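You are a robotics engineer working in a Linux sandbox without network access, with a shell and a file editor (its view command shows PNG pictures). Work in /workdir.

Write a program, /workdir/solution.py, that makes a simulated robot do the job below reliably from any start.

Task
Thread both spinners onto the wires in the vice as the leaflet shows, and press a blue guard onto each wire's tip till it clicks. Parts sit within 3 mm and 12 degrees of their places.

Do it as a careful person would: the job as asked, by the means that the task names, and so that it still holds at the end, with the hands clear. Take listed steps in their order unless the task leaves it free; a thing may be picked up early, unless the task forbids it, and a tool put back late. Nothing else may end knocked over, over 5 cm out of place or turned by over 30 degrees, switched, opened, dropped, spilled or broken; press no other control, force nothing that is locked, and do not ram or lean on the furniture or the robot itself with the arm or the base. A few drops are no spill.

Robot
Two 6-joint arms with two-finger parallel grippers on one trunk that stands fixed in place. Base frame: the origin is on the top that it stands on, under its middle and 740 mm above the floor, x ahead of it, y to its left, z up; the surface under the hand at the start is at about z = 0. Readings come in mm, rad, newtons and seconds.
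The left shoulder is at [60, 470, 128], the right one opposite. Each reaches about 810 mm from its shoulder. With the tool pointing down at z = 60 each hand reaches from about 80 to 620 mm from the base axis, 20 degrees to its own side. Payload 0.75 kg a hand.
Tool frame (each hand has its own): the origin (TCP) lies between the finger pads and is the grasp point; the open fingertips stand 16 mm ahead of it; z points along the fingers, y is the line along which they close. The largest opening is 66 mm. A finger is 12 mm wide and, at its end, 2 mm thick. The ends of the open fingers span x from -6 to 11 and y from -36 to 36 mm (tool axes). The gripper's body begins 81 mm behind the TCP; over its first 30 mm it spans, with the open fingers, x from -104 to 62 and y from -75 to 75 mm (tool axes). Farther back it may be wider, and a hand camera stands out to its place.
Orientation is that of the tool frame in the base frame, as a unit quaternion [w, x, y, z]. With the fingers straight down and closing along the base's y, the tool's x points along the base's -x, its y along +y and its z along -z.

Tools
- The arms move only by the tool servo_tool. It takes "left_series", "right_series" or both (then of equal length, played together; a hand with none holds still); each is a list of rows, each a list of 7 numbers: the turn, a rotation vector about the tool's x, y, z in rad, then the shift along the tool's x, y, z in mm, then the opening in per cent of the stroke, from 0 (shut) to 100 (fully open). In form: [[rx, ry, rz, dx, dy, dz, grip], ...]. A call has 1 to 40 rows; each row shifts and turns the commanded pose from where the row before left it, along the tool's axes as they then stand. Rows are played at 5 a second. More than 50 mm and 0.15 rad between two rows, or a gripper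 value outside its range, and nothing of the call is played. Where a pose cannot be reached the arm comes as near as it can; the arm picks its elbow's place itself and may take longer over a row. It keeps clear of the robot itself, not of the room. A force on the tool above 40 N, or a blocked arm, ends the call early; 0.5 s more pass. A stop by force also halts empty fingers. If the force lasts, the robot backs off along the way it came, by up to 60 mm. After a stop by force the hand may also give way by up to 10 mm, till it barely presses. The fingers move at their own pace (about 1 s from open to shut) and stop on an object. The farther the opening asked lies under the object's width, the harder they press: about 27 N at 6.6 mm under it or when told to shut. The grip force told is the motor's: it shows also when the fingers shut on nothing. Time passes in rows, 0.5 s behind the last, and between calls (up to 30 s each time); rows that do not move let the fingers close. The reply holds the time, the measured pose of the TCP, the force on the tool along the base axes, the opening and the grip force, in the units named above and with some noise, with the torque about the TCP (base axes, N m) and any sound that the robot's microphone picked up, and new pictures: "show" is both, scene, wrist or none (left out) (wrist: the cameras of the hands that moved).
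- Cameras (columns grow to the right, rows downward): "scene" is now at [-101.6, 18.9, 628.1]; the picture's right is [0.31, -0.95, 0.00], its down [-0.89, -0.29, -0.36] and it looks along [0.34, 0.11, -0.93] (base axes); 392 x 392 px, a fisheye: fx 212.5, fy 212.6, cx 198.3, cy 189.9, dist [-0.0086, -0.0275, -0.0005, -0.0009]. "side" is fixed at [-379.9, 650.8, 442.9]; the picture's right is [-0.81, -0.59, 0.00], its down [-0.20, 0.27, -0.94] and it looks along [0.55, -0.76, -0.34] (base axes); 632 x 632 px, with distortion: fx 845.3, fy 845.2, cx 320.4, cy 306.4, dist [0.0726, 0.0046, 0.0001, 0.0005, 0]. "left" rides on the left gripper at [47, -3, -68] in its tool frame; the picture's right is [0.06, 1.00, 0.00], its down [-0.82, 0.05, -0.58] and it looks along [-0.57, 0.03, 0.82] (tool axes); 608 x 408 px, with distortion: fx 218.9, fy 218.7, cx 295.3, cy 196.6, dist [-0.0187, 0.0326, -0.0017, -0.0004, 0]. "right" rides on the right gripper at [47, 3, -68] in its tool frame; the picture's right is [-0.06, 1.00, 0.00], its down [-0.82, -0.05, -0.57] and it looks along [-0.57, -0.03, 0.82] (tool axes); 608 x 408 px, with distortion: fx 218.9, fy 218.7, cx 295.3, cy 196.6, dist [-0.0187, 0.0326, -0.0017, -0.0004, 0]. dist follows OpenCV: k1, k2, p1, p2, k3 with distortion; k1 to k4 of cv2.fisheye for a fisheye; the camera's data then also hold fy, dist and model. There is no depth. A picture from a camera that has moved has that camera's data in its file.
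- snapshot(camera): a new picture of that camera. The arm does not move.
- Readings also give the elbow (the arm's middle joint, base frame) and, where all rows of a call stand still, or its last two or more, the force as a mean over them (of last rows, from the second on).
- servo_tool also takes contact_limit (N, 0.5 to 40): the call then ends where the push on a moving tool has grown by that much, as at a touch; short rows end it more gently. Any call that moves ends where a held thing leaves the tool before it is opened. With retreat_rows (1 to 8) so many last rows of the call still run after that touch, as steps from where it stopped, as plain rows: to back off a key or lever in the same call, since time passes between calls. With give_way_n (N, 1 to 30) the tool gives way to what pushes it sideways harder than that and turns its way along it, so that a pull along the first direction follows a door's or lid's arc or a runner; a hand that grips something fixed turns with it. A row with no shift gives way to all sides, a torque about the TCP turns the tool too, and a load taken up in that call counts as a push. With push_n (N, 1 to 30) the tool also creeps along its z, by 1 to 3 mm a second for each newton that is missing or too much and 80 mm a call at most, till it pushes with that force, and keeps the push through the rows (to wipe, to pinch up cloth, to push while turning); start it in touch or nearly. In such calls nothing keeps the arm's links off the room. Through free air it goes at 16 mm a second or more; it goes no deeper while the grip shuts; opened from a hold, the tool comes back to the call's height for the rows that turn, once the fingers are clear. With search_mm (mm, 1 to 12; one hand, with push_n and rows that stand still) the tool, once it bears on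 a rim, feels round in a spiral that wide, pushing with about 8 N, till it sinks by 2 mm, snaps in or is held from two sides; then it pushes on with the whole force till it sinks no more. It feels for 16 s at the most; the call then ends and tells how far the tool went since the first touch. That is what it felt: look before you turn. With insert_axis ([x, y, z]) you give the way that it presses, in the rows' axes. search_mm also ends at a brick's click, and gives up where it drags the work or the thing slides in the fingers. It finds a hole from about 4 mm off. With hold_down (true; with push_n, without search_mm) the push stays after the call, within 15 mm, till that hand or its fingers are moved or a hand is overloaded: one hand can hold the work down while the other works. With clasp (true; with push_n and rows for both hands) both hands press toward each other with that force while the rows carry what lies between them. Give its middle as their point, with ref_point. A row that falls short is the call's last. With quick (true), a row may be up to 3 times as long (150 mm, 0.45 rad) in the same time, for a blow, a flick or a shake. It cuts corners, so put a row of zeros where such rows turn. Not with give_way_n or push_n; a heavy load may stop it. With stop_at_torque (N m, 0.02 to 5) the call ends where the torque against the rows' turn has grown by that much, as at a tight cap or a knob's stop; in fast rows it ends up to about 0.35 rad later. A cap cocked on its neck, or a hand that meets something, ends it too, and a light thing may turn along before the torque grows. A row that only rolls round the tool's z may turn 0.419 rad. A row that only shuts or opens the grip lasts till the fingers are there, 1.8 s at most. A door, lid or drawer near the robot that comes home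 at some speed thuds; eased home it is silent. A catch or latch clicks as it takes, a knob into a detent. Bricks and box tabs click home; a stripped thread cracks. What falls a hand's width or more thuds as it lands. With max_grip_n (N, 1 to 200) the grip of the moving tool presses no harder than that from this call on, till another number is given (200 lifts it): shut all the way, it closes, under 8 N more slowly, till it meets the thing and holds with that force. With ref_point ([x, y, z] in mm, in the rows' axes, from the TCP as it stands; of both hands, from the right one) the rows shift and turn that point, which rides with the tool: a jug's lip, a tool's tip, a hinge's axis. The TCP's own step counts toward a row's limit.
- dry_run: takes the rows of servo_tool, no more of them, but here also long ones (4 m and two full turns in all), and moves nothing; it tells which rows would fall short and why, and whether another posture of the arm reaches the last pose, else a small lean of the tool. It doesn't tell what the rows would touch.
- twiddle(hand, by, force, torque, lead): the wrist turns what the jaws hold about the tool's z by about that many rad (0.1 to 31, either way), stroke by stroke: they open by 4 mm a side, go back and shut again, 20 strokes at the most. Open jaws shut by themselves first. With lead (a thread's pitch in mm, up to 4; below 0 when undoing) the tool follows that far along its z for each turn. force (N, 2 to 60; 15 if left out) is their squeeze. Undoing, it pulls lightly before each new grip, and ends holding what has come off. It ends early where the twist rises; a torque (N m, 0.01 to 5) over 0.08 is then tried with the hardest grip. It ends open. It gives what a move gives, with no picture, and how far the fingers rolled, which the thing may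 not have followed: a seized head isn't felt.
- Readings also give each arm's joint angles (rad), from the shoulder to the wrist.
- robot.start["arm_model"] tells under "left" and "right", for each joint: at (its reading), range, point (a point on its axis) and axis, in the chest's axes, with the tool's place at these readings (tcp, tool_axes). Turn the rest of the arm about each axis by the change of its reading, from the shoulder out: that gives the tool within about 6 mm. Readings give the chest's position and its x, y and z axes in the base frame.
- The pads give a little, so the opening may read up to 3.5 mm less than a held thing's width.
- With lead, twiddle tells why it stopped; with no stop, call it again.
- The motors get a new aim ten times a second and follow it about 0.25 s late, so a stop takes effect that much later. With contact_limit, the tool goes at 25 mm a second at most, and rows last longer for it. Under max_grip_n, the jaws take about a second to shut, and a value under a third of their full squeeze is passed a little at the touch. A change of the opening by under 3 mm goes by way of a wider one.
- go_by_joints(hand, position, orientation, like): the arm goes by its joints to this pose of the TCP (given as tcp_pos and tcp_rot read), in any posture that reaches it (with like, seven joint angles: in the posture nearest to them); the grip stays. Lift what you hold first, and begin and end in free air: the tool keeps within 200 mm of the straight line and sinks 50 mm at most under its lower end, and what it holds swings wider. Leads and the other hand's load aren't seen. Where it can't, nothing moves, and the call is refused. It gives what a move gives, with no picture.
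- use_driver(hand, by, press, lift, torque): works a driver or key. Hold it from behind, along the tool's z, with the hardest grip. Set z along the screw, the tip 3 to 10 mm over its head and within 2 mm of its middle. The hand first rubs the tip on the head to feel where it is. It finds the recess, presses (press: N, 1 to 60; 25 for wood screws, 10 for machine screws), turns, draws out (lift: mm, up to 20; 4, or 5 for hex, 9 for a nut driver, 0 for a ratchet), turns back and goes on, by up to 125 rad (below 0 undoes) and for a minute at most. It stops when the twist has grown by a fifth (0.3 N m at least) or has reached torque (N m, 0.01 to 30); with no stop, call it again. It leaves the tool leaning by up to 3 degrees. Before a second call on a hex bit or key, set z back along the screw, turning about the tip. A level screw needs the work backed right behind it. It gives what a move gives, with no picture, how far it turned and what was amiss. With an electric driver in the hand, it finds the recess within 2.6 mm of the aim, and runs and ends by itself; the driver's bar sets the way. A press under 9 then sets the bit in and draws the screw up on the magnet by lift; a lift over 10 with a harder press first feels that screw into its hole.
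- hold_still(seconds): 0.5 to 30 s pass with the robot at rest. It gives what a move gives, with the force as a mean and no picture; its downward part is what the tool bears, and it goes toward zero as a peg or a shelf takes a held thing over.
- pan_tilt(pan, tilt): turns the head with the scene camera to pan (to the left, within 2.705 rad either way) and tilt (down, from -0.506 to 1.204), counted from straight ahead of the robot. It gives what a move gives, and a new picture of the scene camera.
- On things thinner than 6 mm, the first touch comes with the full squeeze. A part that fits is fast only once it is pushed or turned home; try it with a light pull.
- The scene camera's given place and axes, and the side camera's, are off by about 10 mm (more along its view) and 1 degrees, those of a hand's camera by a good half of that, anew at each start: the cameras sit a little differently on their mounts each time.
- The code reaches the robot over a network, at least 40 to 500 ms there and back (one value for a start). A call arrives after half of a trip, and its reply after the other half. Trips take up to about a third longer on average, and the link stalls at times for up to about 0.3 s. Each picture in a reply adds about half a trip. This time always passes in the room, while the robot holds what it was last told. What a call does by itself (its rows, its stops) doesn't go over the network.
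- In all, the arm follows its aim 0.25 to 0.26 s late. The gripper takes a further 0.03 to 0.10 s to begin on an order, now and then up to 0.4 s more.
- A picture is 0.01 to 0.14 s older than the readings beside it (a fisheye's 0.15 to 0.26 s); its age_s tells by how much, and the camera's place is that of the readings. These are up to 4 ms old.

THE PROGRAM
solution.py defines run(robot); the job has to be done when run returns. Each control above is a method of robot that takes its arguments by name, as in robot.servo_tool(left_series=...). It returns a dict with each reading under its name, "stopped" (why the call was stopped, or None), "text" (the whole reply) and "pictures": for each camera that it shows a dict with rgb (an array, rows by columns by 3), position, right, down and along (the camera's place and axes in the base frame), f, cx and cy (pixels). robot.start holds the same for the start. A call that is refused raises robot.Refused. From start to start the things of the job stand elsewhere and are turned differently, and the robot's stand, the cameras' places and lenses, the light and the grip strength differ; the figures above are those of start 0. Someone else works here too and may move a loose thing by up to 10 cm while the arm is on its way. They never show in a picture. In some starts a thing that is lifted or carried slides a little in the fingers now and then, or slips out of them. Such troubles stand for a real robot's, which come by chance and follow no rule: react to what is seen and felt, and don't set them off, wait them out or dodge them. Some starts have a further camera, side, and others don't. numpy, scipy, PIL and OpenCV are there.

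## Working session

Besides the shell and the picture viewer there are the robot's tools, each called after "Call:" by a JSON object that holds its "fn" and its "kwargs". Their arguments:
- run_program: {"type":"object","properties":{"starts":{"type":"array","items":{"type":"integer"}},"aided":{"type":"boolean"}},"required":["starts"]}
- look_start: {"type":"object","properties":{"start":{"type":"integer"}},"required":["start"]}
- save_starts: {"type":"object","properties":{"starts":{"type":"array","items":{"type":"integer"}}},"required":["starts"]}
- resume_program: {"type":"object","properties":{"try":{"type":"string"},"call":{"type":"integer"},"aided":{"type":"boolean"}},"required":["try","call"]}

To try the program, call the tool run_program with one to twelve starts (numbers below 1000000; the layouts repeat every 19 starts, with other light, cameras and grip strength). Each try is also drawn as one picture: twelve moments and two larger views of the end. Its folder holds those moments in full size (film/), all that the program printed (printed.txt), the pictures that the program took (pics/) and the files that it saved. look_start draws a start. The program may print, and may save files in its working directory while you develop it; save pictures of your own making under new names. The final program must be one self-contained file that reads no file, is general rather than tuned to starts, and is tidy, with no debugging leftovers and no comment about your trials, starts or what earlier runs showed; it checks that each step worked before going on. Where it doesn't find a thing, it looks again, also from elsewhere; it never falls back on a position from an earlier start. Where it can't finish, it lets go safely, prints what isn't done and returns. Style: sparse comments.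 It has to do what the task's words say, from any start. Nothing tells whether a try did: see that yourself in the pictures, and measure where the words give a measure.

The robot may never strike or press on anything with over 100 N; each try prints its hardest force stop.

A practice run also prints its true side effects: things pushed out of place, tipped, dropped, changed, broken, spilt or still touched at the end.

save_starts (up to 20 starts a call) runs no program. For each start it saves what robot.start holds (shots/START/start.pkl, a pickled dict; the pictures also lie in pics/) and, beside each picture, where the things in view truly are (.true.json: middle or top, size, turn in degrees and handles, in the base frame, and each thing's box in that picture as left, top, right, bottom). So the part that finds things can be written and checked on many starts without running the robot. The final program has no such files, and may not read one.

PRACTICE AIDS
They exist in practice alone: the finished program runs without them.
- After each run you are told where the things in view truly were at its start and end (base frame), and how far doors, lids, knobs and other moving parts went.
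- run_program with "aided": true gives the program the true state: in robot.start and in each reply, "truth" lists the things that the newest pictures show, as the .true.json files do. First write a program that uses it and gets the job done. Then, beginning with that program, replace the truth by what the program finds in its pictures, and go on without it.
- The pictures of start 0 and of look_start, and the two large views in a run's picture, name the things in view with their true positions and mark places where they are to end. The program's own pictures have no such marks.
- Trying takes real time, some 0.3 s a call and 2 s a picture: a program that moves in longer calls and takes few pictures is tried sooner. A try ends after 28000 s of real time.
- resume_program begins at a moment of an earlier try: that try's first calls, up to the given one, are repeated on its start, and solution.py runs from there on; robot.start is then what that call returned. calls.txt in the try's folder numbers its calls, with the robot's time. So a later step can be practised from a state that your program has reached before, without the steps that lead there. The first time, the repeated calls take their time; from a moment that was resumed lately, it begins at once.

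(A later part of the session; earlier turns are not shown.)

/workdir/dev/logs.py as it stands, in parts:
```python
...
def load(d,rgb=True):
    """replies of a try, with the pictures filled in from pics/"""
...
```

```bash
cd /workdir; cat src/g_hand.py; cat dev/dry.py; ls dev; cat dev/build.sh dev/final.sh; ls runs/014*
```

```text
# Errors of an arm: the pose of its base, the zeros of its joints, the pose of its tool.
DOUBT = np.diag(np.r_[15, 15, 2, 0.005, 0.006, 0.015, 0.01, 0.007, 0.008, 0.03, 0.03, 0.04,
                      0.5, 0.5, 0.7, 0.004, 0.004, 0.004] ** 2)


class Hand:
    """One arm with its gripper and camera; it learns the arm's errors from every picture of the kit."""

    def __init__(self, robot, name, room):
        self.robot, self.name, self.room, self.rng = robot, name, room, np.random.default_rng(1)
        s = 1 if name == 'right' else -1
        self.sign, self.shoulder = np.array([s, 1, 1, s, 1, s]), np.array([60, -470 * s, 128.0])
        self.root = room.base @ frame(p=self.shoulder)
        self.errors, self.doubt = np.zeros(18), DOUBT
        self.mount = self.given_mount = inverse(self.read(robot.start)) @ camera_frame(robot.start['pictures'][name])
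        self.rest = backward(frame(tool_axes(np.pi, 0), [210, 100 * s, 140]))
        self.aim, self.drift = self.q + sag(self.q), np.inf
        self.goal, self.lag, self.sense, self.rounds = np.zeros(6), np.zeros(6), np.ones(6), 0
        self.opening, self.load, self.other = OPEN, None, None

    def read(self, reply):
        w, x, y, z = reply[self.name + '_tcp_rot']
        T = frame(Rotation.from_quat([x, y, z, w]).as_matrix(), reply[self.name + '_tcp_pos'])
        q = np.delete(reply[self.name + '_joint angles'], 2) * self.sign
        weight = 1 / np.array([0.06] * 3 + [0.0008] * 3)
        miss = gap(frame(p=-self.shoulder) @ T, forward(q)) * weight
        self.q = q + np.linalg.lstsq(np.vstack([jacobian(q) * weight[:, None], np.eye(6) / 0.0004]),
                                     np.r_[miss, np.zeros(6)], rcond=None)[0]
        self.width = reply[self.name + '_width']
        return T

    def pose(self, q=None, errors=None):
        q, e = self.q if q is None else q, self.errors if errors is None else errors
        return nudge(self.root, e[:6]) @ forward(q + e[6:12]) @ nudge(np.eye(4), e[12:])

    def posture(self, T):
        e = self.errors
        q = backward(inverse(nudge(self.root, e[:6])) @ T @ inverse(nudge(np.eye(4), e[12:])))
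        if q is not None and all(np.all((a > LOW) & (a < HIGH)) for a in (q, q - e[6:12])):
            return q - e[6:12]
        return None

    def balls(self, postures, opening=None):
        """Centres and radii of spheres that cover the gripper, what it holds, and the arm."""
        axes, elbow, wrist, tcp = links(np.atleast_2d(postures) + self.errors[6:12])
        balls = hand_balls(opening or max(self.width, self.opening))
        if self.load and not opening:
            balls = np.vstack([balls, self.load.balls()])
        t = np.linspace(0, 1, 7)[:, None]
        centres = np.concatenate([tcp[:, None] + balls[:, :3] @ axes[5].transpose(0, 2, 1),
                                  elbow[:, None] * (1 - t) + wrist[:, None] * t,
                                  np.array([[0, 0, 230], [0, -35, 300], [0, 35, 300]]) @ axes[1].transpose(0, 2, 1)], 1)
        return carry(nudge(self.root, self.errors[:6]), centres), np.r_[balls[:, 3], [36] * 10]

    def clearance(self, postures, opening=None, skip=(), alone=False, pad=3):
        """Free room round the arm at each posture; all that is bulkier than the fingers is padded."""
        centres, radii = self.balls(postures, opening)
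        radii = radii + pad * (radii > 15)
        free = (self.room.distance(centres, skip) - radii).min(1)
        if not alone:
            theirs, sizes = self.other.balls(self.other.q)
            free = np.minimum(free, (to_rods(centres, theirs[0], theirs[0], sizes) - radii).min(1))
        folded = np.linalg.norm(centres[:, 3, None] - centres[:, -10:-4], axis=-1).min(1) < 55
        return np.where(folded, -1, free)

    def look(self, picture, q=None):
        """The picture as a view placed by the kit's edges; the arm's errors are learnt on the way."""
        q = self.q if q is None else q
        guess = self.pose(q) @ self.mount
        rates = np.array([gap(self.pose(q, self.errors + 1e-5 * e) @ self.mount, guess) for e in np.eye(18)]).T / 1e-5
        spread = rates @ self.doubt @ rates.T + np.diag(np.array([0.6] * 3 + [0.0025] * 3) ** 2)
        view = self.view(picture, guess, self.width)
        blur = np.sqrt(np.trace(spread[:3, :3])) + 220 * np.sqrt(np.trace(spread[3:, 3:]))
        reaches = [r for r in (44, 30, 16, 8) if r < 2.5 * blur] + [4, 3]
        beads = [p.T[:3, 3] for p in self.room.parts if p.on_peg]
        information, view.matched = locate(view, np.linalg.inv(spread), reaches, beads)
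        if view.matched > 30:
            gain = self.doubt @ rates.T
            self.errors = self.errors + gain @ np.linalg.solve(spread, gap(view.T, guess))
            self.doubt = self.doubt - gain @ np.linalg.solve(np.eye(6) + information @ spread, information) @ gain.T
        view.tool = view.T @ inverse(self.mount)
        view.slack = self.pose(q) @ inverse(view.tool)
        keep(T=view.T, tool=view.tool, q=q, hand=self.name, width=self.width, matched=view.matched, load=self.load and (self.load.name, self.load.grip), sum=int(np.sum(picture['rgb'], dtype=np.int64)))
        return view

    def view(self, picture, T, opening):
        view = View(picture, T)
        for side in (-1, 1):
            for piece in finger(side, opening):
                view.paint(view.hidden, carry(T @ inverse(self.mount), piece), 2)
        return view

    def probe(self):
        """A view that serves to try out what the open hand's camera would see."""
        return self.view(self.robot.start['pictures'][self.name], self.mount, OPEN)

    def snap(self):
        return self.look(self.play([], show=True)['pictures'][self.name])

    def play(self, postures, show=False, wait=0):
        """Command the postures one after the other; gives the last reply."""
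        poses = [forward(q) for q in stride([self.aim, *postures])]
        steps = [inverse(a) @ b for a, b in zip(poses, poses[1:])] + [np.eye(4)] * (wait + show)
        rows = [[*rotvec(T[:3, :3]).tolist(), *T[:3, 3].tolist(), float(100 * self.opening / OPEN)] for T in steps]
        self.drift += len(rows)
        while rows:
            last = {'show': 'wrist'} if show and len(rows) <= 40 else {}
            reply = self.robot.servo_tool(**{self.name + '_series': rows[:40]}, **last)
            rows = rows[40:]
            self.heed(reply)
        self.aim = postures[-1] if len(postures) else self.aim
        return reply

    def heed(self, reply):
        self.read(reply)
        self.other.read(reply)
        self.room.sounds += re.findall(r'\b(snap|pop)\b', reply['text'])
        faults = [reply['stopped']] if reply['stopped'] else re.findall('.*(?:out of reach|leant on).*', reply['text'])
        if faults:
            self.aim, self.drift = self.q + sag(self.q), np.inf
            raise Trouble(faults[0])

    def resync(self):
        """Make the commanded pose known again, by ordering the arm to where it is."""
        T = forward(self.aim)
        x, y, z, w = Rotation.from_matrix(T[:3, :3]).as_quat().tolist()
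        with suppress(self.robot.Refused):
            self.heed(self.robot.go_by_joints(hand=self.name, position=(T[:3, 3] + self.shoulder).tolist(),
                                              orientation=[w, x, y, z], like=np.insert(self.aim * self.sign, 2, 0).tolist()))
            self.drift = 0

    def lifted(self, q, height=250):
        T = self.pose(q)
        for rise in np.linspace(max(height - T[2, 3], 0), 0, 8):
            above = self.posture(frame(p=rise * EZ) @ T)
            if above is not None:
                return above
        return q

    def route(self, start, goal, margin, rounds):
        """Postures that lead from start to goal through free air, by plain ways or two random trees; else None."""
        ends, tips = self.clearance([start, goal]), links(np.array([start, goal]))[3]

        def follow(*way):
            path = stride(way, 0.35)
            room = (ends - 1.5 + 0.2 * np.linalg.norm(links(path)[3][:, None] - tips, axis=2)).min(1)
            blocked = np.r_[self.clearance(path) < np.minimum(margin, room), True]
            return path[max(np.argmax(blocked) - 1, 0)], blocked.sum() == 1

        def grow(tree, target):
            branch = tree[np.argmin([np.abs(way[-1] - target) @ LEVERS for way in tree])]
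            reached, free = follow(branch[-1], target)
            tree.append(branch + [reached if free else (branch[-1] + 3 * reached) / 4])
            return free

        a, b = self.lifted(start), self.lifted(goal)
        low_a, low_b = (self.lifted(q, self.pose(q)[2, 3] + 50) for q in (start, goal))
        for via in ([], [low_b], [low_a], [low_a, low_b], [b], [a], [a, b], [a, self.rest, b]):
            if follow(start, *via, goal)[1]:
                return [start, *via, goal]
        trees, known = ([[start]], [[goal]]), np.array([start, a, goal, b, self.rest])
        for i in range(rounds):
            grow(trees[i % 2], np.clip(self.rng.dirichlet([0.4] * 5) @ known + self.rng.normal(0, 0.35, 6), LOW, HIGH))
            if grow(trees[1 - i % 2], trees[i % 2][-1][-1]):
                ahead, way = trees[0][-1][1:] + trees[1][-1][-2::-1], [start]
                while ahead:
                    skip = next(j for j in reversed(range(len(ahead))) if j == 0 or follow(way[-1], ahead[j])[1])
                    way, ahead = way + [ahead[skip]], ahead[skip + 1:]
                return way
        return None

    def travel(self, goal, show=False, margin=18):
        if self.drift == np.inf or self.drift > 400 and not self.load and self.clearance(self.q)[0] > 20:
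            self.resync()
        start = self.aim - sag(self.aim)
        way = self.route(start, goal, margin, 0)
        if goal is not self.rest and (way is None or self.clearance(goal)[0] < margin) and self.other.park():
            way = None
        way = way or self.route(start, goal, margin, 150) or self.route(start, goal, margin / 2, 400)
        if way is None:
            raise Trouble('no free way for the %s arm' % self.name)
        path = stride(way)
        tight = self.clearance(path) < 12
        path = np.vstack([np.linspace(path[i], path[i + 1], 2 + 2 * tight[i:i + 2].any())[1:] for i in range(len(path) - 1)])
        reply = self.play([q + sag(q) for q in path], show)
        return self.look(reply['pictures'][self.name]) if show else reply

    def park(self):
        return np.abs(self.q - self.rest).max() > 0.1 and self.travel(self.rest)

    def reachable(self, T):
        q = self.posture(T)
        if q is None:
            raise Trouble('out of reach of the %s arm' % self.name)
        return q

    def approach(self, target, up, tolerance, tries=7):
        """Come down onto a pose, again and again, till the command allows for the joints' friction."""
        goal = self.reachable(target)
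        way = goal - self.reachable(frame(p=16 * up) @ target)
        if np.abs(goal - self.goal).max() > 0.03:
            self.sense, self.lag, self.rounds = np.where(way < 0, -1, 1), -0.25 * way, 0
        self.goal, drag = goal, self.sense * FRICTION
        for _ in range(tries):
            end = goal + sag(goal) + self.lag + drag
            top = end - self.sense * np.maximum(way * self.sense, 0.012) - 2 * drag
            self.play([(self.aim + top) / 2, top, *(top + t * (end - top) for t in (0, 0.45, 0.72, 0.87, 0.95, 1))], wait=1)
            miss = (self.pose() - target)[:3, 3]
            note('approach', miss, 1e3 * (goal - self.q))
            if across(miss, up) < tolerance and abs(miss @ up) < 1.5 + tolerance:
                return
            self.rounds += 1
            self.lag = self.lag + max(0.9 / self.rounds, 0.4) * np.clip(goal - self.q, -0.025, 0.025)
        if np.linalg.norm(miss) > 8:
            raise Trouble('the %s arm is held back' % self.name)

    def glide(self, shift, step=4.0, show=False, wait=0):
        """Go on in a straight line from where the last approach or glide ended."""
        start, count = self.pose(self.goal), int(np.linalg.norm(shift) / step) + 1
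        path = np.array([self.reachable(frame(p=shift * t) @ start) for t in np.linspace(0, 1, count + 1)])
        sense = np.clip(np.gradient(path, axis=0) * count / np.linalg.norm(shift) / 0.0003, -1, 1)
        bias = sense * FRICTION + np.maximum(sense * self.sense, 0) * self.lag
        self.goal = path[-1]
        return self.play([q + sag(q) + b for q, b in zip(path, bias)], show, wait)

    def grip(self, opening, push=0.0):
        """Move the fingers, with the joints' commands in the middle of their friction but for a share of their push."""
        easy = self.q + sag(self.q)
        self.play([easy + push * (self.aim - easy)])
        self.opening = opening
        self.play([], wait=1)
        self.goal, self.lag = self.q, np.zeros(6)

    def rise(self, height):
        """Go straight up from where the hand is, as far toward that height as the arm reaches."""
        self.goal, self.lag = self.q, np.zeros(6)
        shift = self.pose(self.lifted(self.q, height))[2, 3] - self.pose()[2, 3]
        if shift > 2:
            self.glide(shift * EZ, 8)

    def vantage(self, point, slope, distance, seen_from=()):
        """A posture near the present one from which the open hand's camera sees a point, `slope` off the vertical."""
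        options = []
        for azimuth in np.arange(0, 360, 20) * DEG:
            ray = rot(EZ * azimuth) @ rot(EY * slope) @ EZ
            alike = np.array([unit(eye - point) @ ray for eye in seen_from])
            if np.any(alike > 0.93):
                continue
            again = 3 * ramp(alike, 0.6, 1).sum()
            for turn, tilt in ((0, 0), (0, 0.35), (0.5, 0.2), (-0.5, 0.2), (np.pi, 0)):
                R = tool_axes(azimuth + turn, 0.85 + slope if turn == np.pi else 0.6 - slope + tilt)
                q = self.posture(frame(R, point + distance * ray - R @ self.mount[:3, 3]))
                if q is not None:
                    options.append((np.abs(q - self.q) @ LEVERS + again + abs(turn) % np.pi + tilt, q, ray))
        for _, q, ray in sorted(options, key=lambda option: option[0]):
            sight_line = point + np.linspace(25, distance, 20)[:, None] * ray
            if self.clearance(q, OPEN, alone=True)[0] > 14 and self.room.distance(sight_line).min() > 4:
                return q
        return None


def sag(q):
    """What a command needs on top of a posture to bear the arm's weight."""
    return np.array([0, -3.4e-5 * np.hypot(*links(q)[2][:2]), -0.009, 0, 0, 0])
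from dev.h import *
import re,collections
D=[d for s in (2,5) for d in pickle.load(open('runs/014_start%d/dry.pkl'%s,'rb'))]
free,hit=[],[]
c=collections.Counter()
for name,qs,text in D:
    m=re.search(r'\(row (\d+): ([^;]*);',text)
    c[m.group(2) if m else text[:30]]+=1
    if m:
        n=int(m.group(1))-1
        free+=[(name,q) for q in qs[:n]]
        if 'body' in m.group(2): hit.append((name,qs[n],n))
    elif 'every' in text: free+=[(name,q) for q in qs]
class Fake:
    pass
def mkhand(name):
    room=Room(frame(p=[-270,51,0]),[]); h=Hand.__new__(Hand); s=1 if name=='right' else -1
    h.name,h.room,h.shoulder=name,room,np.array([60,-470*s,128.]); h.root=room.base@frame(p=h.shoulder); h.errors=np.zeros(18); h.width=h.opening=66; h.load=None
    return h
H={n:mkhand(n) for n in ('right','left')}
if __name__=='__main__':
    print(c,len(free),len(hit))
    for name,q,n in hit:
        h=H[name]; cl=h.clearance(q,alone=True)[0]
        p=forward(q)[:3,3]
        if cl>8: print(name,n,q,'cl %.0f'%cl,'tcp',(p+h.shoulder).round(),'r %.0f'%np.hypot(*p[:2]))
arm0.py
base.py
bc.py
bc2.py
be.py
be2.py
be3.py
be4.py
be5.py
be6.py
be7.py
be8.py
build.sh
cal1.py
cal2.py
cal3.py
cal4.py
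cam.py
cl.py
cmd.py
collect.py
crops.py
crops2.py
dist.py
dry.py
dry2.py
ds.py
e1.py
e2.py
e3.py
e4.py
ebase.py
ed.py
endpics.py
fake.py
final.sh
fing.py
fr.py
h.py
held.py
hv.py
lb.py
leaf.py
lm.py
logs.py
mc.py
mc2.py
mc3.py
mc4.py
mkbeads.py
mkclaims.py
mkheldb.py
mksv.py
mont.py
names.py
pv.py
relook.py
replay.py
ring.py
rv.py
shape.py
spy.py
st.py
surv.py
sv.py
t1.py
t2.py
t3.py
t51.py
tf.py
th.py
th2.py
th3.py
th3r.py
ti.py
tmp.py
tnv.py
tp.py
trr.py
tsd.py
tse.py
tst.py
unused.py
why.py
x1.py
x2.py
x3.py
x4.py
x5.py
#!/bin/bash
# build.sh [extra dev files...]: solution.py = src/* + extras
cd /workdir; cat src/*.py "$@" > solution.py; python3 -m py_compile solution.py
#!/bin/bash
# final.sh: solution.py = src/* without the dev lines
cd /workdir; cat src/*.py | grep -v '^\s*\(note\|keep\)(' > solution.py; python3 -m py_compile solution.py; python3 dev/names.py solution.py; grep -n 'note(\|keep(\|truth\|pickle\|open(' solution.py; wc solution.py; awk 'length>130' solution.py | wc -l
runs/014_start2:
calls.txt
dry.pkl
film.png
printed.txt
solution.py

runs/014_start5:
calls.txt
dry.pkl
film.png
printed.txt
solution.py
```

```bash
cd /workdir; cat src/e_parts.py; cat dev/spy.py dev/x3.py dev/x4.py dev/x5.py
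```

```text
class Shape:
    """A kind of part about its middle, the bore along z: convex pieces, the ends that show a hole, and other rings."""

    def __init__(self, profile, polar=False, holes=(-1, 1), creases=(), wings=False):
        self.profile = np.array(profile, float)
        self.polar, self.holes, self.creases, self.wings = polar, holes, creases, wings
        self.radius, self.half = self.profile.max(0)
        self.pieces = [lathe(profile, 32)]
        inset = max(self.half - 0.7 * self.radius, 0)
        self.rods = [(-inset * EZ, inset * EZ, self.radius + 0.3)]
        if wings:
            x = [4.5, 7, 10, 13, 16, 19, 21.5, 23.5, 24.4]
            wide = [1.7, 3.6, 5.2, 6.05, 6.46, 6.2, 5.1, 3, 0.5]
            flat = [(a, s * b, z) for a, b in zip(x, wide) for s in (-1, 1) for z in (-0.4, 0.4)]
            wing = carry(frame(rot(EX * PITCH)), flat)
            self.pieces += [wing, wing * [-1, -1, 1]]
            self.rods += [(s * 14 * EX, s * 19 * EX, 5.6) for s in (-1, 1)] + [(-12 * EX, 12 * EX, 3)]
        self.vertices = np.vstack(self.pieces)

    def resting(self, R, place):
        return frame(R, [*place[:2], floor_at(place) - (self.vertices @ R[2]).min()])

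    def attitudes(self, headings):
        """The ways in which it may rest on a level surface."""
        if self.wings:
            return [rot(EZ * h) @ rot(EX * roll) for h in headings for roll in (0, 0.6, -0.6, 1.6)]
        tilts = (1.75, -1.75) if self.polar else (1.57,) if self.half > self.radius else (0.8, 1.57, 2.35)
        return [np.eye(3), rot(EX * np.pi)][:1 + self.polar] + [rot(EZ * h) @ rot(EY * t) for h in headings for t in tilts]


def barrel(half):
    return Shape([(6.95 - 2.7 * t * t, half * t) for t in np.linspace(-1, 1, 9)])


PITCH, BORE, BALL = 0.585, 2.7, 6.35
SHAPES = {'bead': Shape([(np.sqrt(6.4 ** 2 - z * z), z) for z in np.linspace(-5, 5, 9)], creases=[(1.7, -3.5), (1.7, 3.5)]),
          'sleeve': Shape([(4.6, -9), (5, -8.5), (5, 8.5), (4.6, 9)]), 'brass body': barrel(13), 'silver body': barrel(10),
          'bell': Shape([(8.8, -6.5), (8.8, -4), (8.5, -1), (7.6, 2), (6.1, 4.7), (4, 6.5)], polar=True),
          'blade': Shape([(4.65, -6), (4.65, 6)], wings=True),
          'guard': Shape([(5.7, -8), (6, 0), (6, 5), (3.7, 8)], polar=True, holes=(-1,), creases=[(6, 4.9)])}
HUES = {'red': (1.15, 0.35), 'orange': (0.92, 1.16), 'yellow': (0.31, 1.7), 'brass': (0.41, 1.15), 'green': (-0.3, 0.8),
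        'blue': (-0.22, -0.4), 'white': (0.17, 0.25), 'black': (0.25, 0.33), 'silver': (0.21, 0.33)}
LEAFLET = [('red sleeve', 'green sleeve'), ('black bead', 'white bead'), ('brass body', 'silver body'),
           ('yellow bead', 'orange bead'), ('brass bell', 'yellow bead'), ('red bead', 'brass blade'),
           ('silver blade', 'black bead'), ('red bead', 'blue guard'), ('blue guard',)]


def hue(colour):
    return colour[..., :2] - colour[..., 1:]


def upright(T):
    return abs(T[2, 2]) > 0.99


def squared(grip, half):
    """A grip as it will be once the wire has rolled the part straight between the pads, about its lower hole."""
    bore = grip[:3, 2]
    R = rot(unit(np.cross(bore, bore * [1, 0, 1])) * np.arcsin(abs(bore[1]))) @ grip[:3, :3]
    return frame(R, carry(grip, -half * EZ) + half * R[:, 2])


def bead_shading(view, middle, bores):
    """For each direction of the bore: how well a lit bead with its flats and hole explains the picture of it."""
    sight_line = unit(view.eye - middle)
    side = unit(np.cross(sight_line, view.T[:3, 0]))
    axes, grid = np.array([side, np.cross(sight_line, side), sight_line]), np.linspace(-8, 8, 49)
    x, y = np.meshgrid(grid, grid)
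    ball = np.dstack([x, y, np.sqrt(np.maximum(BALL ** 2 - x * x - y * y, 0))])
    ground = [wave(k * np.arctan2(y, x)) for k in range(4) for wave in (np.cos, np.sin)]
    blur = np.exp(-2 * (grid[::2, None] - grid) ** 2) / 3.76
    pixels = view.project(middle + ball[::2, ::2, :2] @ axes[:2])
    used = (np.hypot(x, y)[::2, ::2] < 7.1) & view.shows(pixels)
    colours, scores = sample(view.rgb, pixels)[used] + 12, np.zeros(len(bores))
    weight = 1 / colours.mean(1, keepdims=True)
    for i, bore in enumerate(bores @ axes.T if used.sum() > 200 else []):
        bore = bore * np.copysign(1, bore[2])
        height = ball @ bore
        face, floor = (np.linalg.norm(ball - ((height - z) / max(bore[2], 1e-3))[..., None] * EZ - z * bore, axis=2)
                       for z in (5, 3.5))
        body, hole = (ball[..., 2] > 0) & np.where(height > 5, face < 3.9, height > -5), (height > 5) & (face < 3.2)
        normal = np.where(height > 5, bore[:, None, None], ball.transpose(2, 0, 1) / BALL)
        terms = np.array([body, *(body * normal), hole, hole & (floor < 1.75), x / 6, y / 6, *(~body * ground)])
        terms = blur @ terms @ blur.T
        rim = terms[0] * (1 - terms[0])
        terms[6:8] *= rim
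        A = np.vstack([terms[:, used], rim[used]]).T * weight
        factors = np.linalg.solve(A.T @ A + 0.01 * weight.mean() ** 2 * np.eye(A.shape[1]), A.T @ (colours * weight))
        scores[i] = -np.log(np.abs(colours * weight - A @ factors).mean())
    return scores


class Part:
    """T is its pose in the kit's frame while it rests, `grip` its pose in the tool frame while it is held."""

    def __init__(self, name):
        self.name, (self.colour, self.kind) = name, name.split()
        self.shape = SHAPES.get(name) or SHAPES[self.kind]
        self.T, self.grip, self.taken, self.on_peg = None, None, None, False
        self.views, self.last_seen, self.inspected, self.lay = [], np.zeros(3), False, np.eye(3)
        self.failed_grasps, self.not_at = [], []

    def rods(self):
        return [(carry(self.T, a), carry(self.T, b), r) for a, b, r in self.shape.rods]

    def balls(self):
        return np.array([[*carry(self.grip, p), r] for a, b, r in self.shape.rods for p in np.linspace(a, b, 3)])

    def cue(self, inner, outer):
        step = ramp(np.linalg.norm(inner - outer, axis=-1), 0.05, 0.25)
        if self.colour == 'silver' or self.colour in ('white', 'black') and self.grip is not None:
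            return step
        if self.colour == 'black':
            return ramp((outer - inner).mean(-1), 0.08, 0.35)
        if self.colour == 'white':
            return np.maximum(ramp((inner - outer)[..., 2], 0.03, 0.2), 0.3 * step)
        toward = (unit(HUES[self.colour] - hue(outer)) * hue(inner - outer)).sum(-1)
        return np.maximum(ramp(toward, 0.03, 0.22), 0.2 * step)

    def edges(self, view, T, reach):
        pieces, groups = [carry(T, piece) for piece in self.shape.pieces], []
        rings = [view.project(piece[view.hull(piece)]) for piece in pieces] if self.shape.wings else []
        for i, piece in enumerate(pieces):
            points, tangents = outline(view, piece, 1.5)
            free = np.ones(len(points), bool)
            for ring in rings[:i] + rings[i + 1:]:
                side, to = np.roll(ring, -1, 0) - ring, view.project(points)[:, None] - ring
                free &= (side[:, 0] * to[..., 1] - side[:, 1] * to[..., 0]).min(1) < 0
            groups.append(Edges(view, points[free], tangents[free], self.cue, reach))
        distance = np.linalg.norm(view.eye - T[:3, 3])
        close, circle = distance < 135, lathe([(1, 0)], 20 if distance < 135 else 10) @ T[:3, :3].T
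        for end, face in zip((-1, 1), self.shape.profile[[0, -1]]):
            normal = end * T[:3, 2]
            facing = unit(view.eye - carry(T, face[1] * EZ)) @ normal
            rims = [(BORE, face[1])] * (end in self.shape.holes) + [face] * bool(close or self.colour in ('silver', 'brass'))
            rims += [(r, z) for r, z in self.shape.creases if z * end > 0 and facing > 0.75 and distance < 170]
            if reach <= 4 and facing > 0.35:
                groups += [Edges(view, carry(T, z * EZ) + r * circle, np.cross(circle, normal), any_step, min(reach, 3))
                           for r, z in rims]
        return [g for g in groups if g.count]

    def fit(self, views, guess, spread, reaches, T=None):
        """The pose that lays the part on its edges in the views, the share of them that match, and its covariance."""
        stiffness = np.linalg.inv(spread) if np.ndim(spread) == 2 else np.diag(np.asarray(spread, float) ** -2)
        T, share, information = guess if T is None else T, 0, 0
        for reach in reaches:
            groups = [g for view in views for g in self.edges(view, T, reach)]
            if sum(g.count for g in groups) < 12:
                return T, 0, np.linalg.inv(stiffness)
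            step, information, match = settle(groups, [g.motion(T[:3, 3]) for g in groups], gap(guess, T), stiffness,
                                              narrowing(reach))
            T, share = nudge(T, step), match.mean()
        return T, share, np.linalg.inv(stiffness + information)

    def bore_scores(self, view, guess, attitudes):
        """How well each attitude of a bead near the guessed place suits a picture."""
        ball, middle = lathe([(np.sqrt(BALL ** 2 - z * z), z) for z in np.linspace(-6, 6, 11)]), guess
        for reach in (6, 3):
            edges = Edges(view, *outline(view, ball + middle, 1), self.cue, reach)
            if edges.count:
                middle = middle + settle([edges], [edges.slope], guess - middle, np.eye(3) / 4, narrowing(reach))[0]
        return bead_shading(view, middle, np.array(attitudes)[:, :, 2])

    def lose(self, reason):
        self.not_at.append(self.T[:3, 3])
        self.T, self.grip, self.on_peg = None, None, False
        raise Trouble('the %s %s' % (self.name, reason))

    def recheck(self, view, loose):
        """The pose of the resting part as this picture has it."""
        T, share, _ = self.fit([view], self.T, [loose, loose, 0.3, 0.01, 0.01, 0.02], (10, 6, 4, 3))
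        note('recheck', self.name, share, gap(T, self.T), int(view.matched))
        if share < 0.28:
            self.lose('is no longer where it was')
        return T

    def in_hand(self, view, knocked=False):
        """The pose of the held part from the holder's picture; it may have slid, and a bead or a knocked part turned."""
        view.hidden[:] = 0
        expected, closing = view.tool @ self.taken, view.tool[:3, 1]
        side = unit(np.cross(closing, expected[:3, 3] - view.eye))
        axes = np.c_[side, closing, np.cross(side, closing)]

        def best(spread, reaches, starts):
            poses = [nudge(expected, np.kron(np.eye(2), axes) @ start) for start in np.array(starts, float)]
            return max((self.fit([view], expected, turned(axes, spread), reaches, pose) for pose in poses),
                       key=lambda found: found[1])[:2]

        T, share = best([0.6, 0.3, 0.6, 0.02, 0.04, 0.02], (4, 4, 3), [np.zeros(6)])
        note('held', self.name, share, gap(inverse(view.tool) @ T, self.taken), int(view.matched))
        others = [(*best([3, 0.4, 2, 0.02, 0.03, 0.02], (8, 4, 4, 3), [[x, 0, 0, 0, 0, 0] for x in (0, -3, 3, -6, 6)]), 0.1)]
        if self.kind == 'bead':
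            rolls = [[0, 0, 0, a, b, 0] for a in np.linspace(-0.45, 0.45, 7) for b in (0, -0.3, 0.3)[:1 + 2 * knocked]]
            rolled, fit = best([1, 0.3, 0.7, 0.3, 0.25 if knocked else 0.04, 0.1], (4, 3, 3), rolls)
            far = ramp(np.linalg.norm(gap(rolled, expected)[3:]), 0.3, 0.8)
            others.append((rolled, fit, 0.02 if knocked else 0.02 + 0.1 * far))
        else:
            turns = [[x, 0, 0, 0, b, 0] for x in (0, -2.5, 2.5) for b in (0, -0.2, 0.2, -0.4, 0.4)]
            others.append((*best([2.5, 0.4, 1.5, 0.03, 0.25, 0.03], (4, 4, 3, 3), turns), 0.06 if knocked else 0.2))
        moved, better, handicap = max(others, key=lambda other: other[1] - other[2])
        if better - handicap > share:
            note('  SLID', better, handicap, gap(inverse(view.tool) @ moved, self.taken))
            T, self.taken = moved, inverse(view.tool) @ moved
        self.grip = inverse(view.tool) @ T
        return T

    def tint(self, views, T):
        """The colour that the views show where the part would be."""
        colours = [np.zeros((0, 3))]
        for view in views:
            inside = np.zeros_like(view.hidden)
            for piece in self.shape.pieces:
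                view.paint(inside, carry(T, piece))
            colours.append(view.rgb[(cv2.erode(inside, None) > 0) & (view.hidden == 0)])
        colours = np.vstack(colours)
        return np.log(np.median(colours, 0) + 12) if len(colours) else np.zeros(3)

    def takes(self, colour):
        """Whether a colour can be this part's."""
        off = {name: np.linalg.norm((hue(colour) - h) * [1.5, 1]) for name, h in HUES.items()}
        return off[self.colour] < min(off.values()) + (0.3 if self.colour in ('brass', 'yellow') else 0.15)

    def matches(self, views, T):
        """The stricter test for a fitted pose: brass in the shade is nearly grey, but still yellowish."""
        colour = self.tint(views, T)
        return self.takes(colour) and not (self.colour in ('silver', 'white', 'black') and hue(colour) @ [-1, 1] > 0.32)

    def rest(self, views, starts, reaches, loose=4.0):
        """The best of some resting poses, fitted to the views, with its share of matching edges."""
        found = []
        for T in starts:
            level = upright(T)
            spread = [0.4, 0.01, 0.01, 0.3 if self.shape.wings else 0.01] if level else [1.5, 0.2, 0.2, 0.3]
            for _ in range(1 + level):
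                T, share, _ = self.fit(views, T, [loose, loose, *spread], reaches)
            found.append((T, share + 0.03 * (level and T[2, 2] > 0)))
        note('  rest', self.name, [(round(float(f[1]), 2), int(np.degrees(np.arccos(np.clip(f[0][2, 2], -1, 1))))) for f in sorted(found, key=lambda f: -f[1])[:4]]) if loose < 4 else 0
        return max(found, key=lambda f: f[1])

    def examine(self, views):
        """How the part rests, from new close views; tried from all its attitudes, and once more if that moves it."""
        T, shape = self.T, self.shape
        if self.kind == 'bead':
            T = shape.resting(np.eye(3), T[:3, 3])
            middle = self.fit(views, T, [3, 3, 1, 0.01, 0.01, 0.01], (10, 8, 4, 3))[0][:3, 3]
            attitudes = [np.eye(3)] + [rot(EZ * h * DEG) @ rot(EY * t * DEG)
                                       for t in (52, 66, 79, 90) for h in range(0, 360, 12)]
            scores = sum((self.bore_scores(view, middle, attitudes) for view in views), np.eye(len(attitudes))[0] / 20)
            T = shape.resting(attitudes[np.argmax(scores)], middle)
            return self.fit(views, T, [1.5, 1.5, 0.7, 0.01, 0.01, 0.01], (4, 3))[:2]
        for _ in range(3):
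            headings = heading_of(T) + np.array([0, -0.25, 0.25]) if shape.wings else np.arange(6) * np.pi / 6
            starts = [T] + [shape.resting(R, T[:3, 3]) for R in shape.attitudes(headings)]
            T, share = self.rest((views + self.views)[:4], starts, (8, 4, 3, 3), 2)
            if np.linalg.norm((T - starts[0])[:3, 3]) < 1.5:
                break
        return T, share


import os, pickle, time
NOTES = open('notes.txt', 'w')
SPY = []


def note(*a):
    f = lambda x: np.array2string(np.asarray(x), precision=2, suppress_small=True, separator=' ', max_line_width=200) if isinstance(x, np.ndarray) else '%.2f' % x if isinstance(x, (float, np.floating)) else '[' + ' '.join(map(f, x)) + ']' if isinstance(x, (list, tuple)) else str(x)
    NOTES.write('%d t%.0f ' % (SPY[0].n - 1, SPY[0].t) + ' '.join(map(f, a)).replace('  ', ' ').replace('  ', ' ') + '\n'); NOTES.flush()


def keep(**kw):
    pickle.dump(dict(kw, n=SPY[0].n - 1), SPY[0].extra); SPY[0].extra.flush()


class Spy:
    def __init__(self, robot):
        self.robot, self.Refused, self.start = robot, robot.Refused, robot.start
        self.file = open('log.pkl', 'wb'); self.extra = open('extra.pkl', 'wb'); self.n = 0; self.t = 0; SPY.append(self)
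        self.keep('start', {}, robot.start)

    def keep(self, name, kw, r):
        r = dict(r); pics = {}; self.t = r.get('t', self.t)
        for c, p in r.get('pictures', {}).items():
            pics[c] = dict(p, rgb=None, sum=int(np.asarray(p['rgb'], np.int64).sum()))
        r['pictures'] = pics
        pickle.dump(dict(r, name=name, kw=kw, n=self.n), self.file); self.file.flush(); self.n += 1
        if r.get('stopped') or 'heard' in r.get('text', ''): note('!!', r.get('stopped'), [l for l in r['text'].split('\n') if 'heard' in l])

    def __getattr__(self, name):
        def call(**kw):
            r = getattr(self.robot, name)(**kw); self.keep(name, kw, r); return r
        return call


plain_run = run


def run(robot):
    import traceback
    try:
        plain_run(Spy(robot))
        note('END')
    except Exception:
        note('CRASH', traceback.format_exc())
        print(traceback.format_exc()[-600:])


class GiveUp(Exception):
    pass


def inject(robot):
    rng = np.random.default_rng(int(abs(sum(robot.start['right_tcp_pos'])) * 10))
    drops = set(rng.choice(17, 2, replace=False).tolist()); moves = set(rng.choice(17, 1).tolist()); done = set(); fails = [0]
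    pick, thread, press, straighten, search = Job.pick, Job.thread, Job.press, Job.straighten, Job.search

    def my_thread(job, hand, part, wire, R, low):
        i = job.parts.index(part)
        if i in drops:
            drops.remove(i)
            goal = hand.reachable(wire.at(wire.tip[2] + part.shape.half + 35, R) @ inverse(squared(part.grip, part.shape.half)))
            way = hand.route(hand.aim - sag(hand.aim), goal, 18, 300)
            if way is not None:
                path = stride(way); k = int(rng.integers(1, len(path)))
                hand.play([q + sag(q) for q in path[1:k + 1]]); hand.opening = hand.width + 8; hand.play([], wait=2); hand.opening = 0; hand.play([], wait=2)
                note('INJECT drop', part.name, hand.pose()[:3, 3]); raise Trouble('dropped the %s' % part.name)
        if i in moves:
            moves.remove(i); note('INJECT set_down', part.name); return job.set_down(hand, part)
        if part.shape.wings and part not in done:
            done.add(part)
            for a in rng.permutation([-1.2, -0.6, -0.3, 0.3, 0.6, 1.2]):
                R2 = rot(EZ * a) @ R; qs = [hand.posture(wire.at(z, R2) @ inverse(part.grip)) for z in (low, wire.tip[2], wire.tip[2] + 42)]
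                if all(q is not None for q in qs) and hand.clearance(qs, hand.width + 10, [wire, part, *wire.stack], alone=True).min() > 6:
                    note('INJECT askew', part.name, np.degrees(a)); R = R2; break
        return thread(job, hand, part, wire, R, low)

    def my_press(job, hand, part):
        if 'press' not in done and rng.random() < 0.6:
            done.add('press'); note('INJECT no press'); return
        return press(job, hand, part)

    def my_straighten(job, part, wire):
        if not job.missing() or rng.random() < 0.5:
            note('STRAIGHTEN', part.name); return straighten(job, part, wire)

    def my_search(job, part, attempt):
        if attempt > 4: raise GiveUp(part.name)
        search(job, part, attempt)
    Job.thread, Job.press, Job.straighten, Job.search = my_thread, my_press, my_straighten, my_search


plain_run = run


def run(robot):
    import traceback
    try:
        spy = Spy(robot); inject(spy); plain_run(spy)
        note('END')
    except Exception:
        note('CRASH', traceback.format_exc())
        print(traceback.format_exc()[-300:])


class GiveUp(Exception):
    pass


def inject(robot):
    global choose, grasps
    rng = np.random.default_rng(int(abs(sum(robot.start['right_tcp_pos'])) * 10))
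    count, toppled = {}, set()
    plain_choose, plain_grasps, thread, search, take = choose, grasps, Job.thread, Job.search, Job.take
    only = [None]

    def offset(part, g):
        return np.degrees(np.arcsin(min(1, abs(g.tool[:2, 1] @ unit(part.T[:2, 2])))))

    def my_grasps(part, asides):
        found = plain_grasps(part, asides)
        return found if only[0] is None else [g for g in found if abs(offset(part, g) - only[0]) < 5]

    def my_choose(hands, part, wire):
        if part.kind not in ('bead', 'blade') and abs(part.T[2, 2]) < 0.5 and count.get(part, 0) < 2:
            if wire:
                return None, None
            only[0] = rng.choice([15, 30, 45, 60, 75])
            hand, grasp = plain_choose(hands, part, None)
            only[0] = None
            if hand:
                return hand, grasp
            count[part] = 9
        return plain_choose(hands, part, wire)

    def my_take(job, hand, part, grasp, view):
        if part.kind not in ('bead', 'blade') and abs(part.T[2, 2]) < 0.5 and 8 < offset(part, grasp) < 82:
            count[part] = count.get(part, 0) + 1
            note('OBLIQUE', part.name, offset(part, grasp), part.T[:3, 3], 'width', grasp.width, 'short', grasp.short, 'aside', grasp.choice[3])
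            try:
                return take(job, hand, part, grasp, view)
            finally:
                note('OBLIQUE end width', hand.width)
        return take(job, hand, part, grasp, view)

    def my_thread(job, hand, part, wire, R, low):
        if part.kind not in ('bead', 'blade') and part not in toppled and part not in count:
            toppled.add(part)
            if rng.random() < 0.45:
                for _ in range(300):
                    T = frame(rot(EZ * rng.uniform(0, 6.3)) @ rot(EY * 0.9), [rng.uniform(118, 135), rng.uniform(-200, 150), part.shape.half + 12])
                    tool = T @ inverse(part.grip); q, q2 = hand.posture(tool), hand.posture(frame(p=40 * EZ) @ tool)
                    if q is not None and q2 is not None and hand.clearance([q, q2], hand.width + 12, alone=True).min() > 3:
                        view = hand.travel(q2, show=True); hand.approach(view.slack @ tool, EZ, 3); hand.grip(hand.width + 12)
                        hand.load, part.grip, part.last_seen = None, None, T[:3, 3]; hand.rise(80)
                        note('INJECT topple', part.name, T[:3, 3]); raise Trouble('toppled the %s' % part.name)
        return thread(job, hand, part, wire, R, low)

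    def my_search(job, part, attempt):
        if attempt > 4: raise GiveUp(part.name)
        search(job, part, attempt)
    choose, grasps, Job.thread, Job.search, Job.take = my_choose, my_grasps, my_thread, my_search, my_take


plain_run = run


def run(robot):
    import traceback
    try:
        spy = Spy(robot); inject(spy); plain_run(spy)
        note('END')
    except Exception:
        note('CRASH', traceback.format_exc())
        print(traceback.format_exc()[-300:])
```

```bash
cd /workdir; export OMP_NUM_THREADS=1 OPENBLAS_NUM_THREADS=1; cat dev/h.py; cat dev/dry2.py; cat dev/x2.py; python3 - <<'E'
import pickle
D=pickle.load(open('runs/014_start2/dry.pkl','rb'))
import collections
for d in D[:8]: print(d[0], d[2][:500]); print()
E
cat dev/mc2.py; cat src/d_kit.py
```

```text
import sys,glob,os,pickle,time
sys.path.insert(0,'/workdir/dev')
from logs import *
for f in sorted(glob.glob('/workdir/src/*.py')): exec(compile(open(f).read(),f,'exec'),globals())
note=lambda *a:None; keep=lambda **k:None
np.set_printoptions(precision=2,suppress=True,linewidth=170)
CS=(3,4,8,9,12,13,14,16)
def kit0(L):
    X0=[t['centre'][0] for t in L[0]['truth'] if t['name']=='white bead'][0]; return frame(p=[X0-23,-51,0])
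def crop(im,c,r):
    im=cv2.copyMakeBorder(im,2*r,2*r,2*r,2*r,0); x,y=np.clip(np.round(c).astype(int),-r,np.array(im.shape[1::-1])-3*r)+2*r; return im[y-r:y+r,x-r:x+r]
def views(): return pickle.load(open('/workdir/data/views.pkl','rb'))
def mkview(d):
    v=View(pic(d['pic']),d['T'])
    for side in (-1,1):
        for P in finger(side,d['w']): v.paint(v.hidden,carry(v.T@inverse(d['M']),P),2)
    return v
def aim(v,p,half=16,n=128,up=None):
    """perspective-free patch looking at p, z up"""
    z=unit(p-v.eye); x=unit(np.cross(z,EZ if up is None else up)); y=np.cross(z,x); g=np.linspace(-half,half,n)
    uv=v.project(p+g[None,:,None]*x+g[:,None,None]*y).astype(np.float32)
    return np.clip(cv2.remap(v.rgb,uv,None,cv2.INTER_CUBIC),0,255).astype(np.uint8)
from dev.dry import *
from scipy.optimize import differential_evolution
B=hand_balls(66)
far=lambda q:np.hypot(*forward(q)[:2,3])>300
def pts(items):
    out=[]
    for n,q in items:
        ce,ra=H[n].balls(q); out.append(carry(inverse(H[n].room.base),ce[0]))
    return np.array(out),ra
Ph,ra=pts([(n,q) for n,q,k in hit if far(q) and k>12]); Pf,_=pts([(n,q) for n,q in free[::4] if far(q)])
keepf=(np.hypot(Pf[...,0],Pf[...,1])-ra).min(1)<75; Pf=Pf[keepf]; print(len(Ph),len(Pf))
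def dist(P,p):
    r0,h0,r1,h1,x2,r2,x1=p
    a=np.array([[0,0,0],[0,0,0],[x1,0,90.]]); b=np.array([[0,0,h0],[0,0,h1],[x2,0,600.]])
    return (to_rods(P,a,b,np.array([r0,r1,r2]))-ra-3*(ra>15)).min(1)
def loss(p): return ramp(dist(Ph,p),-2,2).mean()*6+ramp(dist(Pf,p),4,-4).mean()
p0=[48,42,38,95,-110,22,0]
def rep(p): d=dist(Ph,p); print(np.round(p,1),'hits',np.percentile(d,[0,10,50,90,97,100]),'free blocked',(dist(Pf,p)<0).mean(),(dist(Pf,p)<-8).mean())
rep(p0)
r=differential_evolution(loss,[(30,80),(0,70),(20,60),(30,120),(-200,0),(10,40),(-30,20)],maxiter=25,popsize=8,seed=0); rep(r.x)
im=np.full((600,700,3),255,np.uint8)
for P,c in ((Pf,(150,200,150)),(Ph,(255,0,0))):
    for p in P:
        d=np.hypot(p[:,0]+np.maximum(p[:,2]-90,0)*.2,p[:,1])-ra; i=np.argmin(d)
        cv2.circle(im,(int(50+d[i]*8),int(590-p[i,2]*1.5)),2,c if c[0]<255 else (255,0,0) if ra[i]>15 else (0,0,255),-1)
for x in range(0,80,10): cv2.putText(im,str(x),(50+8*x,12),0,.4,(0,0,0))
for z in range(0,400,50): cv2.putText(im,str(z),(2,590-int(z*1.5)),0,.4,(0,0,0))
mont([im],1)


def over(job, hand, part, wire, off, first=False):
    half, tip = part.shape.half, wire.tip[2]
    _, R, low = thread_ways(hand, part, part.grip, hand.width, wire)[0] if first else job.way
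    job.way = _, R, low
    view = hand.travel(hand.reachable(wire.at(tip + half + 35, R) @ inverse(part.grip)), show=True) if first else hand.snap()
    job.measure(part, view)
    d = (R @ part.grip[:3, :3].T); d = off[0] * unit(np.cross(d[:, 1], -EZ)) + off[1] * d[:, 1] * [1, 1, 0]
    for _ in range(3):
        hand.approach(view.slack @ frame(p=d) @ wire.at(tip + half + 4, R) @ inverse(part.grip), EZ, 0.5)
        view = hand.snap()
        miss = carry(job.measure(part, view), -half * EZ) - wire.tip
        if np.linalg.norm((miss - d)[:2]) < 0.6: break
    note('OVER', off, d, miss)
    return view, miss


def run(robot):
    job = Job(Spy(robot))
    job.prepare()
    side = job.parts[0].T[0, 3] < 0
    LONG, SHORT = job.room.wires
    for part, wire in ([(job.parts[0], LONG), (job.parts[3], SHORT)] if side else []):
        _, hand, grasp = choose(job.hands, part, wire)
        job.pick(hand, part, grasp)
        for i, off in enumerate([(1.3, 0), (0, 1.3), (-2, 0), (0, -2), (2.7, 0), (0, 2.7), (-3.5, 0), (0, 0)]):
            view, miss = over(job, hand, part, wire, off, i == 0)
            r = hand.glide(-(miss[2] + 9) * EZ, 2, show=True)
            view = hand.look(r['pictures'][hand.name]); T = job.measure(part, view)
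            note('IN', carry(T, -part.shape.half * EZ) - wire.tip, r[hand.name + '_wrist_force'], hand.width)
            hand.glide(22 * EZ, 4)
        job.thread(hand, part, wire)
    if not side:
        job.place(job.parts[12], LONG)
        for part, wire in ((job.parts[15], SHORT), (job.parts[16], LONG)):
            _, hand, grasp = choose(job.hands, part, wire)
            job.pick(hand, part, grasp)
            view, miss = over(job, hand, part, wire, (0, 0), True)
            z0 = hand.pose()[2, 3] - miss[2]
            for k in range(13):
                r = hand.glide(-(miss[2] + 4 if k == 0 else 3) * EZ, 2, show=k % 4 == 0)
                note('PRESS', hand.pose(hand.goal)[:3, 3] - hand.pose()[:3, 3], hand.pose()[2, 3] - z0, r[hand.name + '_wrist_force'], hand.width)
                if k % 4 == 0: job.measure(part, hand.look(r['pictures'][hand.name]))
                if 'click' in r['text']: break
            hand.grip(26); hand.load = None; hand.goal = hand.q
            hand.glide(40 * EZ, 8, show=True)
right every row is in reach

left left hand would fall short: row 22, 23, 24, 25, 26, 27, 28, 29, 30, 31, 32, 33, 34 (row 22: the arm would meet the robot's body; short by 5.0 mm and 0.0 rad; no clear posture reaches the last pose from here)

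right every row is in reach

left every row is in reach

left left hand would fall short: row 29, 30, 31, 32, 33, 34, 35, 36, 37, 38, 39 (row 29: the arm would meet the robot's body; short by 4.0 mm and 0.0 rad; no clear posture reaches the last pose from here)

left left hand would fall short: row 32, 33, 34, 35, 36, 37, 38, 39 (row 32: the arm would meet the robot's body; short by 4.0 mm and 0.0 rad; no clear posture reaches the last pose from here; it does with the tool turned by [0.087, 0.244, 0.0] rad about the base axes)

right right hand would fall short: row 36, 37, 38, 39 (row 36: the arm would meet the robot's body; short by 7.0 mm and 0.0 rad; no clear posture reaches the last pose from here)

right every row is in reach

from dev.mc import *
NAMES=['red sleeve','brass body','silver body','brass bell','blue guard','silver blade','red bead']
def case(seed):
    rng=np.random.default_rng(seed)
    X=rng.choice([170,220,270,320],p=[.11,.67,.11,.11]); base=frame(p=[-X,51,0])
    p=Part(NAMES[seed%7]); room=Room(base,[p]); room.leaflet=np.array([rng.uniform(178,200),0])
    hands=[Hand(R0(L0),n,room) for n in ('right','left')]; hands[0].other,hands[1].other=hands[::-1]
    for h in hands: h.q=h.aim=h.rest
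    where=['board','board','vice','mast'][seed//7%4]
    while True:
        h=rng.uniform(0,6.3); want=max(rng.uniform(-4,10),0)
        R=rot(EZ*h) if p.shape.wings else rot(EZ*h)@rot(EY*(1.75 if p.shape.polar else 1.38 if p.kind=='bead' else np.pi/2))
        for _ in range(100000):
            uv=rng.uniform([-260,-350],[150,350])
            d={'board':lambda V:to_box(V[...,:2],-BOARD,BOARD),'vice':lambda V:to_box(V[...,:2],*VICE),'mast':lambda V:np.linalg.norm(V[...,:2]-[-X,51],axis=-1)-47}[where]
            if not 0<d(uv)<40: continue
            T=p.shape.resting(R,uv); V=carry(T,p.shape.vertices)
            if want<d(V).min()<want+0.5: break
        if len({floor_at(v) for v in V})>1 or np.linalg.norm(V[:,None,:2]-PEGS,axis=2).min()<4.5: continue
        B=carry(inverse(base),V)
        if np.linalg.norm(B[:,:2],axis=1).min()<47 or np.linalg.norm(np.c_[B[:,0]-60,abs(B[:,1])-470],axis=1).min()<100 or B[:,0].min()<-20: continue
        p.T=T; return where,X,want,room,hands,p
def one(seed):
    where,X,want,room,hands,p=case(seed)
    ok=choose(hands,p,None)[0] is not None
    return seed,where,p.name,ok,X,round(want,1),p.T[:3,3].round(),round(np.degrees(np.arctan2(p.T[1,2],p.T[0,2]) if not p.shape.wings else heading_of(p.T)))%180
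if __name__=='__main__':
    from multiprocessing import Pool
    res=Pool(2).map(one,range(int(sys.argv[1]),int(sys.argv[2])),4)
    pickle.dump(res,open('/workdir/data/mc2.pkl','wb'))
    for where in ('board','vice','mast'):
        print(where,' '.join('%s %d/%d'%(n.split()[1],sum(r[3] for r in res if r[1]==where and r[2]==n),sum(1 for r in res if r[1]==where and r[2]==n)) for n in NAMES))


BOARD, BOARD_TOP = np.array([104.6, 309.7]), 9
VICE, VICE_TOP = np.array([[-84.6, -84.5], [-15.6, 84.5]]), 37.4
PEGS = np.array([(u, v) for u in (-29, 23, 75) for v in (-140, 140, 200)]
                + [(-29, -200), (23, -200), (23, -260), (75, -225), (23, 260), (75, 260)], float)
BEAD_Z, COLLET_TOP = 22, 67


def lathe(profile, count=24):
    """Vertices of a body turned about z from (radius, height) pairs."""
    a = np.arange(count) * 2 * np.pi / count
    return np.vstack([np.c_[r * np.cos(a), r * np.sin(a), np.full(count, z)] for r, z in profile])


BEAD = lathe([(np.sqrt(6.35 ** 2 - z * z), z) for z in np.linspace(-5, 5, 9)])
COLLAR = lathe([(12, 39.5), (12, 45)], 32)
WIRES = {'long': np.array([-50, 50, 193.0]), 'short': np.array([-50, -50, 173.3])}


def warmth(c):
    return c[..., 0] - c[..., 2]


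def any_step(inner, outer):
    return ramp(np.linalg.norm(inner - outer, axis=-1), 0.08, 0.35)


def wood_to_bench(inner, outer):
    return ramp(warmth(inner) - warmth(outer), 0.1, 0.3) * ramp(outer[..., 2] - inner[..., 2], -0.3, -0.1)


def top_to_side(inner, outer):
    return ramp(inner[..., 0] - outer[..., 0], 0.1, 0.3) * ramp(warmth(inner), 0.35, 0.55)


def vice_to_wood(inner, outer):
    return ramp(outer[..., 0] - inner[..., 0], 0.3, 0.6) * ramp(warmth(outer) - warmth(inner), 0.0, 0.2)


def dark_to_light(inner, outer):
    return ramp((outer - inner).mean(-1), 0.15, 0.5) * ramp(inner.mean(-1), 4.7, 4.3)


def tinted(channel):
    def cue(inner, outer):
        step = inner - outer
        return ramp(step[..., channel] - step.mean(-1), 0.04, 0.15)
    return cue


def top_sides(view, low, high, z):
    """The four top edges of a box, each with whether the side below it faces the camera."""
    corners = np.array([[low[0], low[1], z], [low[0], high[1], z], [high[0], high[1], z], [high[0], low[1], z]], float)
    for a, b in zip(corners, np.roll(corners, -1, 0)):
        yield a, b, np.cross(EZ, b - a) @ (view.eye - a) > 0


def landmarks(view, reach, beads):
    groups = []
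    for a, b, facing in top_sides(view, -BOARD, BOARD, BOARD_TOP):
        groups.append(Edges(view, *line(a, b, 4), top_to_side if facing else wood_to_bench, reach, 0.5 if facing else 1))
    for a, b, facing in top_sides(view, *VICE, VICE_TOP):
        if not facing:
            groups.append(Edges(view, *line(a + 4 * unit(b - a), b - 4 * unit(b - a), 3), vice_to_wood, reach))
        elif reach > 8:
            groups.append(Edges(view, *line(a - 28 * EZ, b - 28 * EZ, 3), vice_to_wood, reach))
    for channel, tip in enumerate(WIRES.values()):
        groups.append(Edges(view, *outline(view, COLLAR + tip * [1, 1, 0]), tinted(channel), reach))
    if reach < 8:
        groups += [Edges(view, *outline(view, BEAD + place), any_step, reach) for place in beads]
    return [g for g in groups if g.count]


def locate(view, stiffness, reaches, beads=()):
    """Correct the camera's pose by the kit's edges; gives the information gained and the number of matches."""
    guess, information, matched = view.T, np.zeros((6, 6)), 0
    for reach in reaches:
        groups = landmarks(view, reach, beads)
        if groups:
            step, information, fit = settle(groups, [-g.motion(view.eye) for g in groups], gap(guess, view.T),
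                                            stiffness, narrowing(reach))
            view.T, matched = nudge(view.T, step), fit.sum()
    return information, matched


def find_kit(picture):
    """The robot's base frame as seen from the kit, by the head camera; None if the board doesn't show."""
    view, cell, best, found = View(picture, camera_frame(picture)), 5, 0.4, None
    u, v = np.mgrid[-150:151:cell, -355:356:cell]
    pattern = np.where((abs(u) < BOARD[0]) & (abs(v) < BOARD[1]), 1, -1).astype(np.float32)
    pattern[(u > VICE[0, 0]) & (u < VICE[1, 0]) & (abs(v) < VICE[1, 1])] = -1.5
    u, v = np.mgrid[-330:331:cell, -600:601:cell]
    for yaw in np.arange(-24, 25, 2) * DEG:
        trial = frame(rot(EZ * yaw), [280, 0, 0])
        colour = np.log(sample(view.rgb, view.project(carry(trial, np.dstack([u, v, 0 * u + BOARD_TOP])))) + 12)
        match = cv2.matchTemplate(warmth(colour) + 0.5 * colour[..., 0], pattern, cv2.TM_CCOEFF_NORMED)
        _, score, _, (j, i) = cv2.minMaxLoc(match)
        if score > best:
            best, found = score, trial @ frame(p=[u[i, j] + 150, v[i, j] + 355, 0])
    if found is None:
        return None
    head = view.T
    view.T = inverse(found) @ head
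    locate(view, np.diag(np.array([12, 12, 12, 0.02, 0.02, 0.03]) ** -2.0), (10, 5, 3))
    kit = head @ inverse(view.T)
    return inverse(frame(rot(EZ * rotvec(kit[:3, :3])[2]), kit[:3, 3] * [1, 1, 0]))
```

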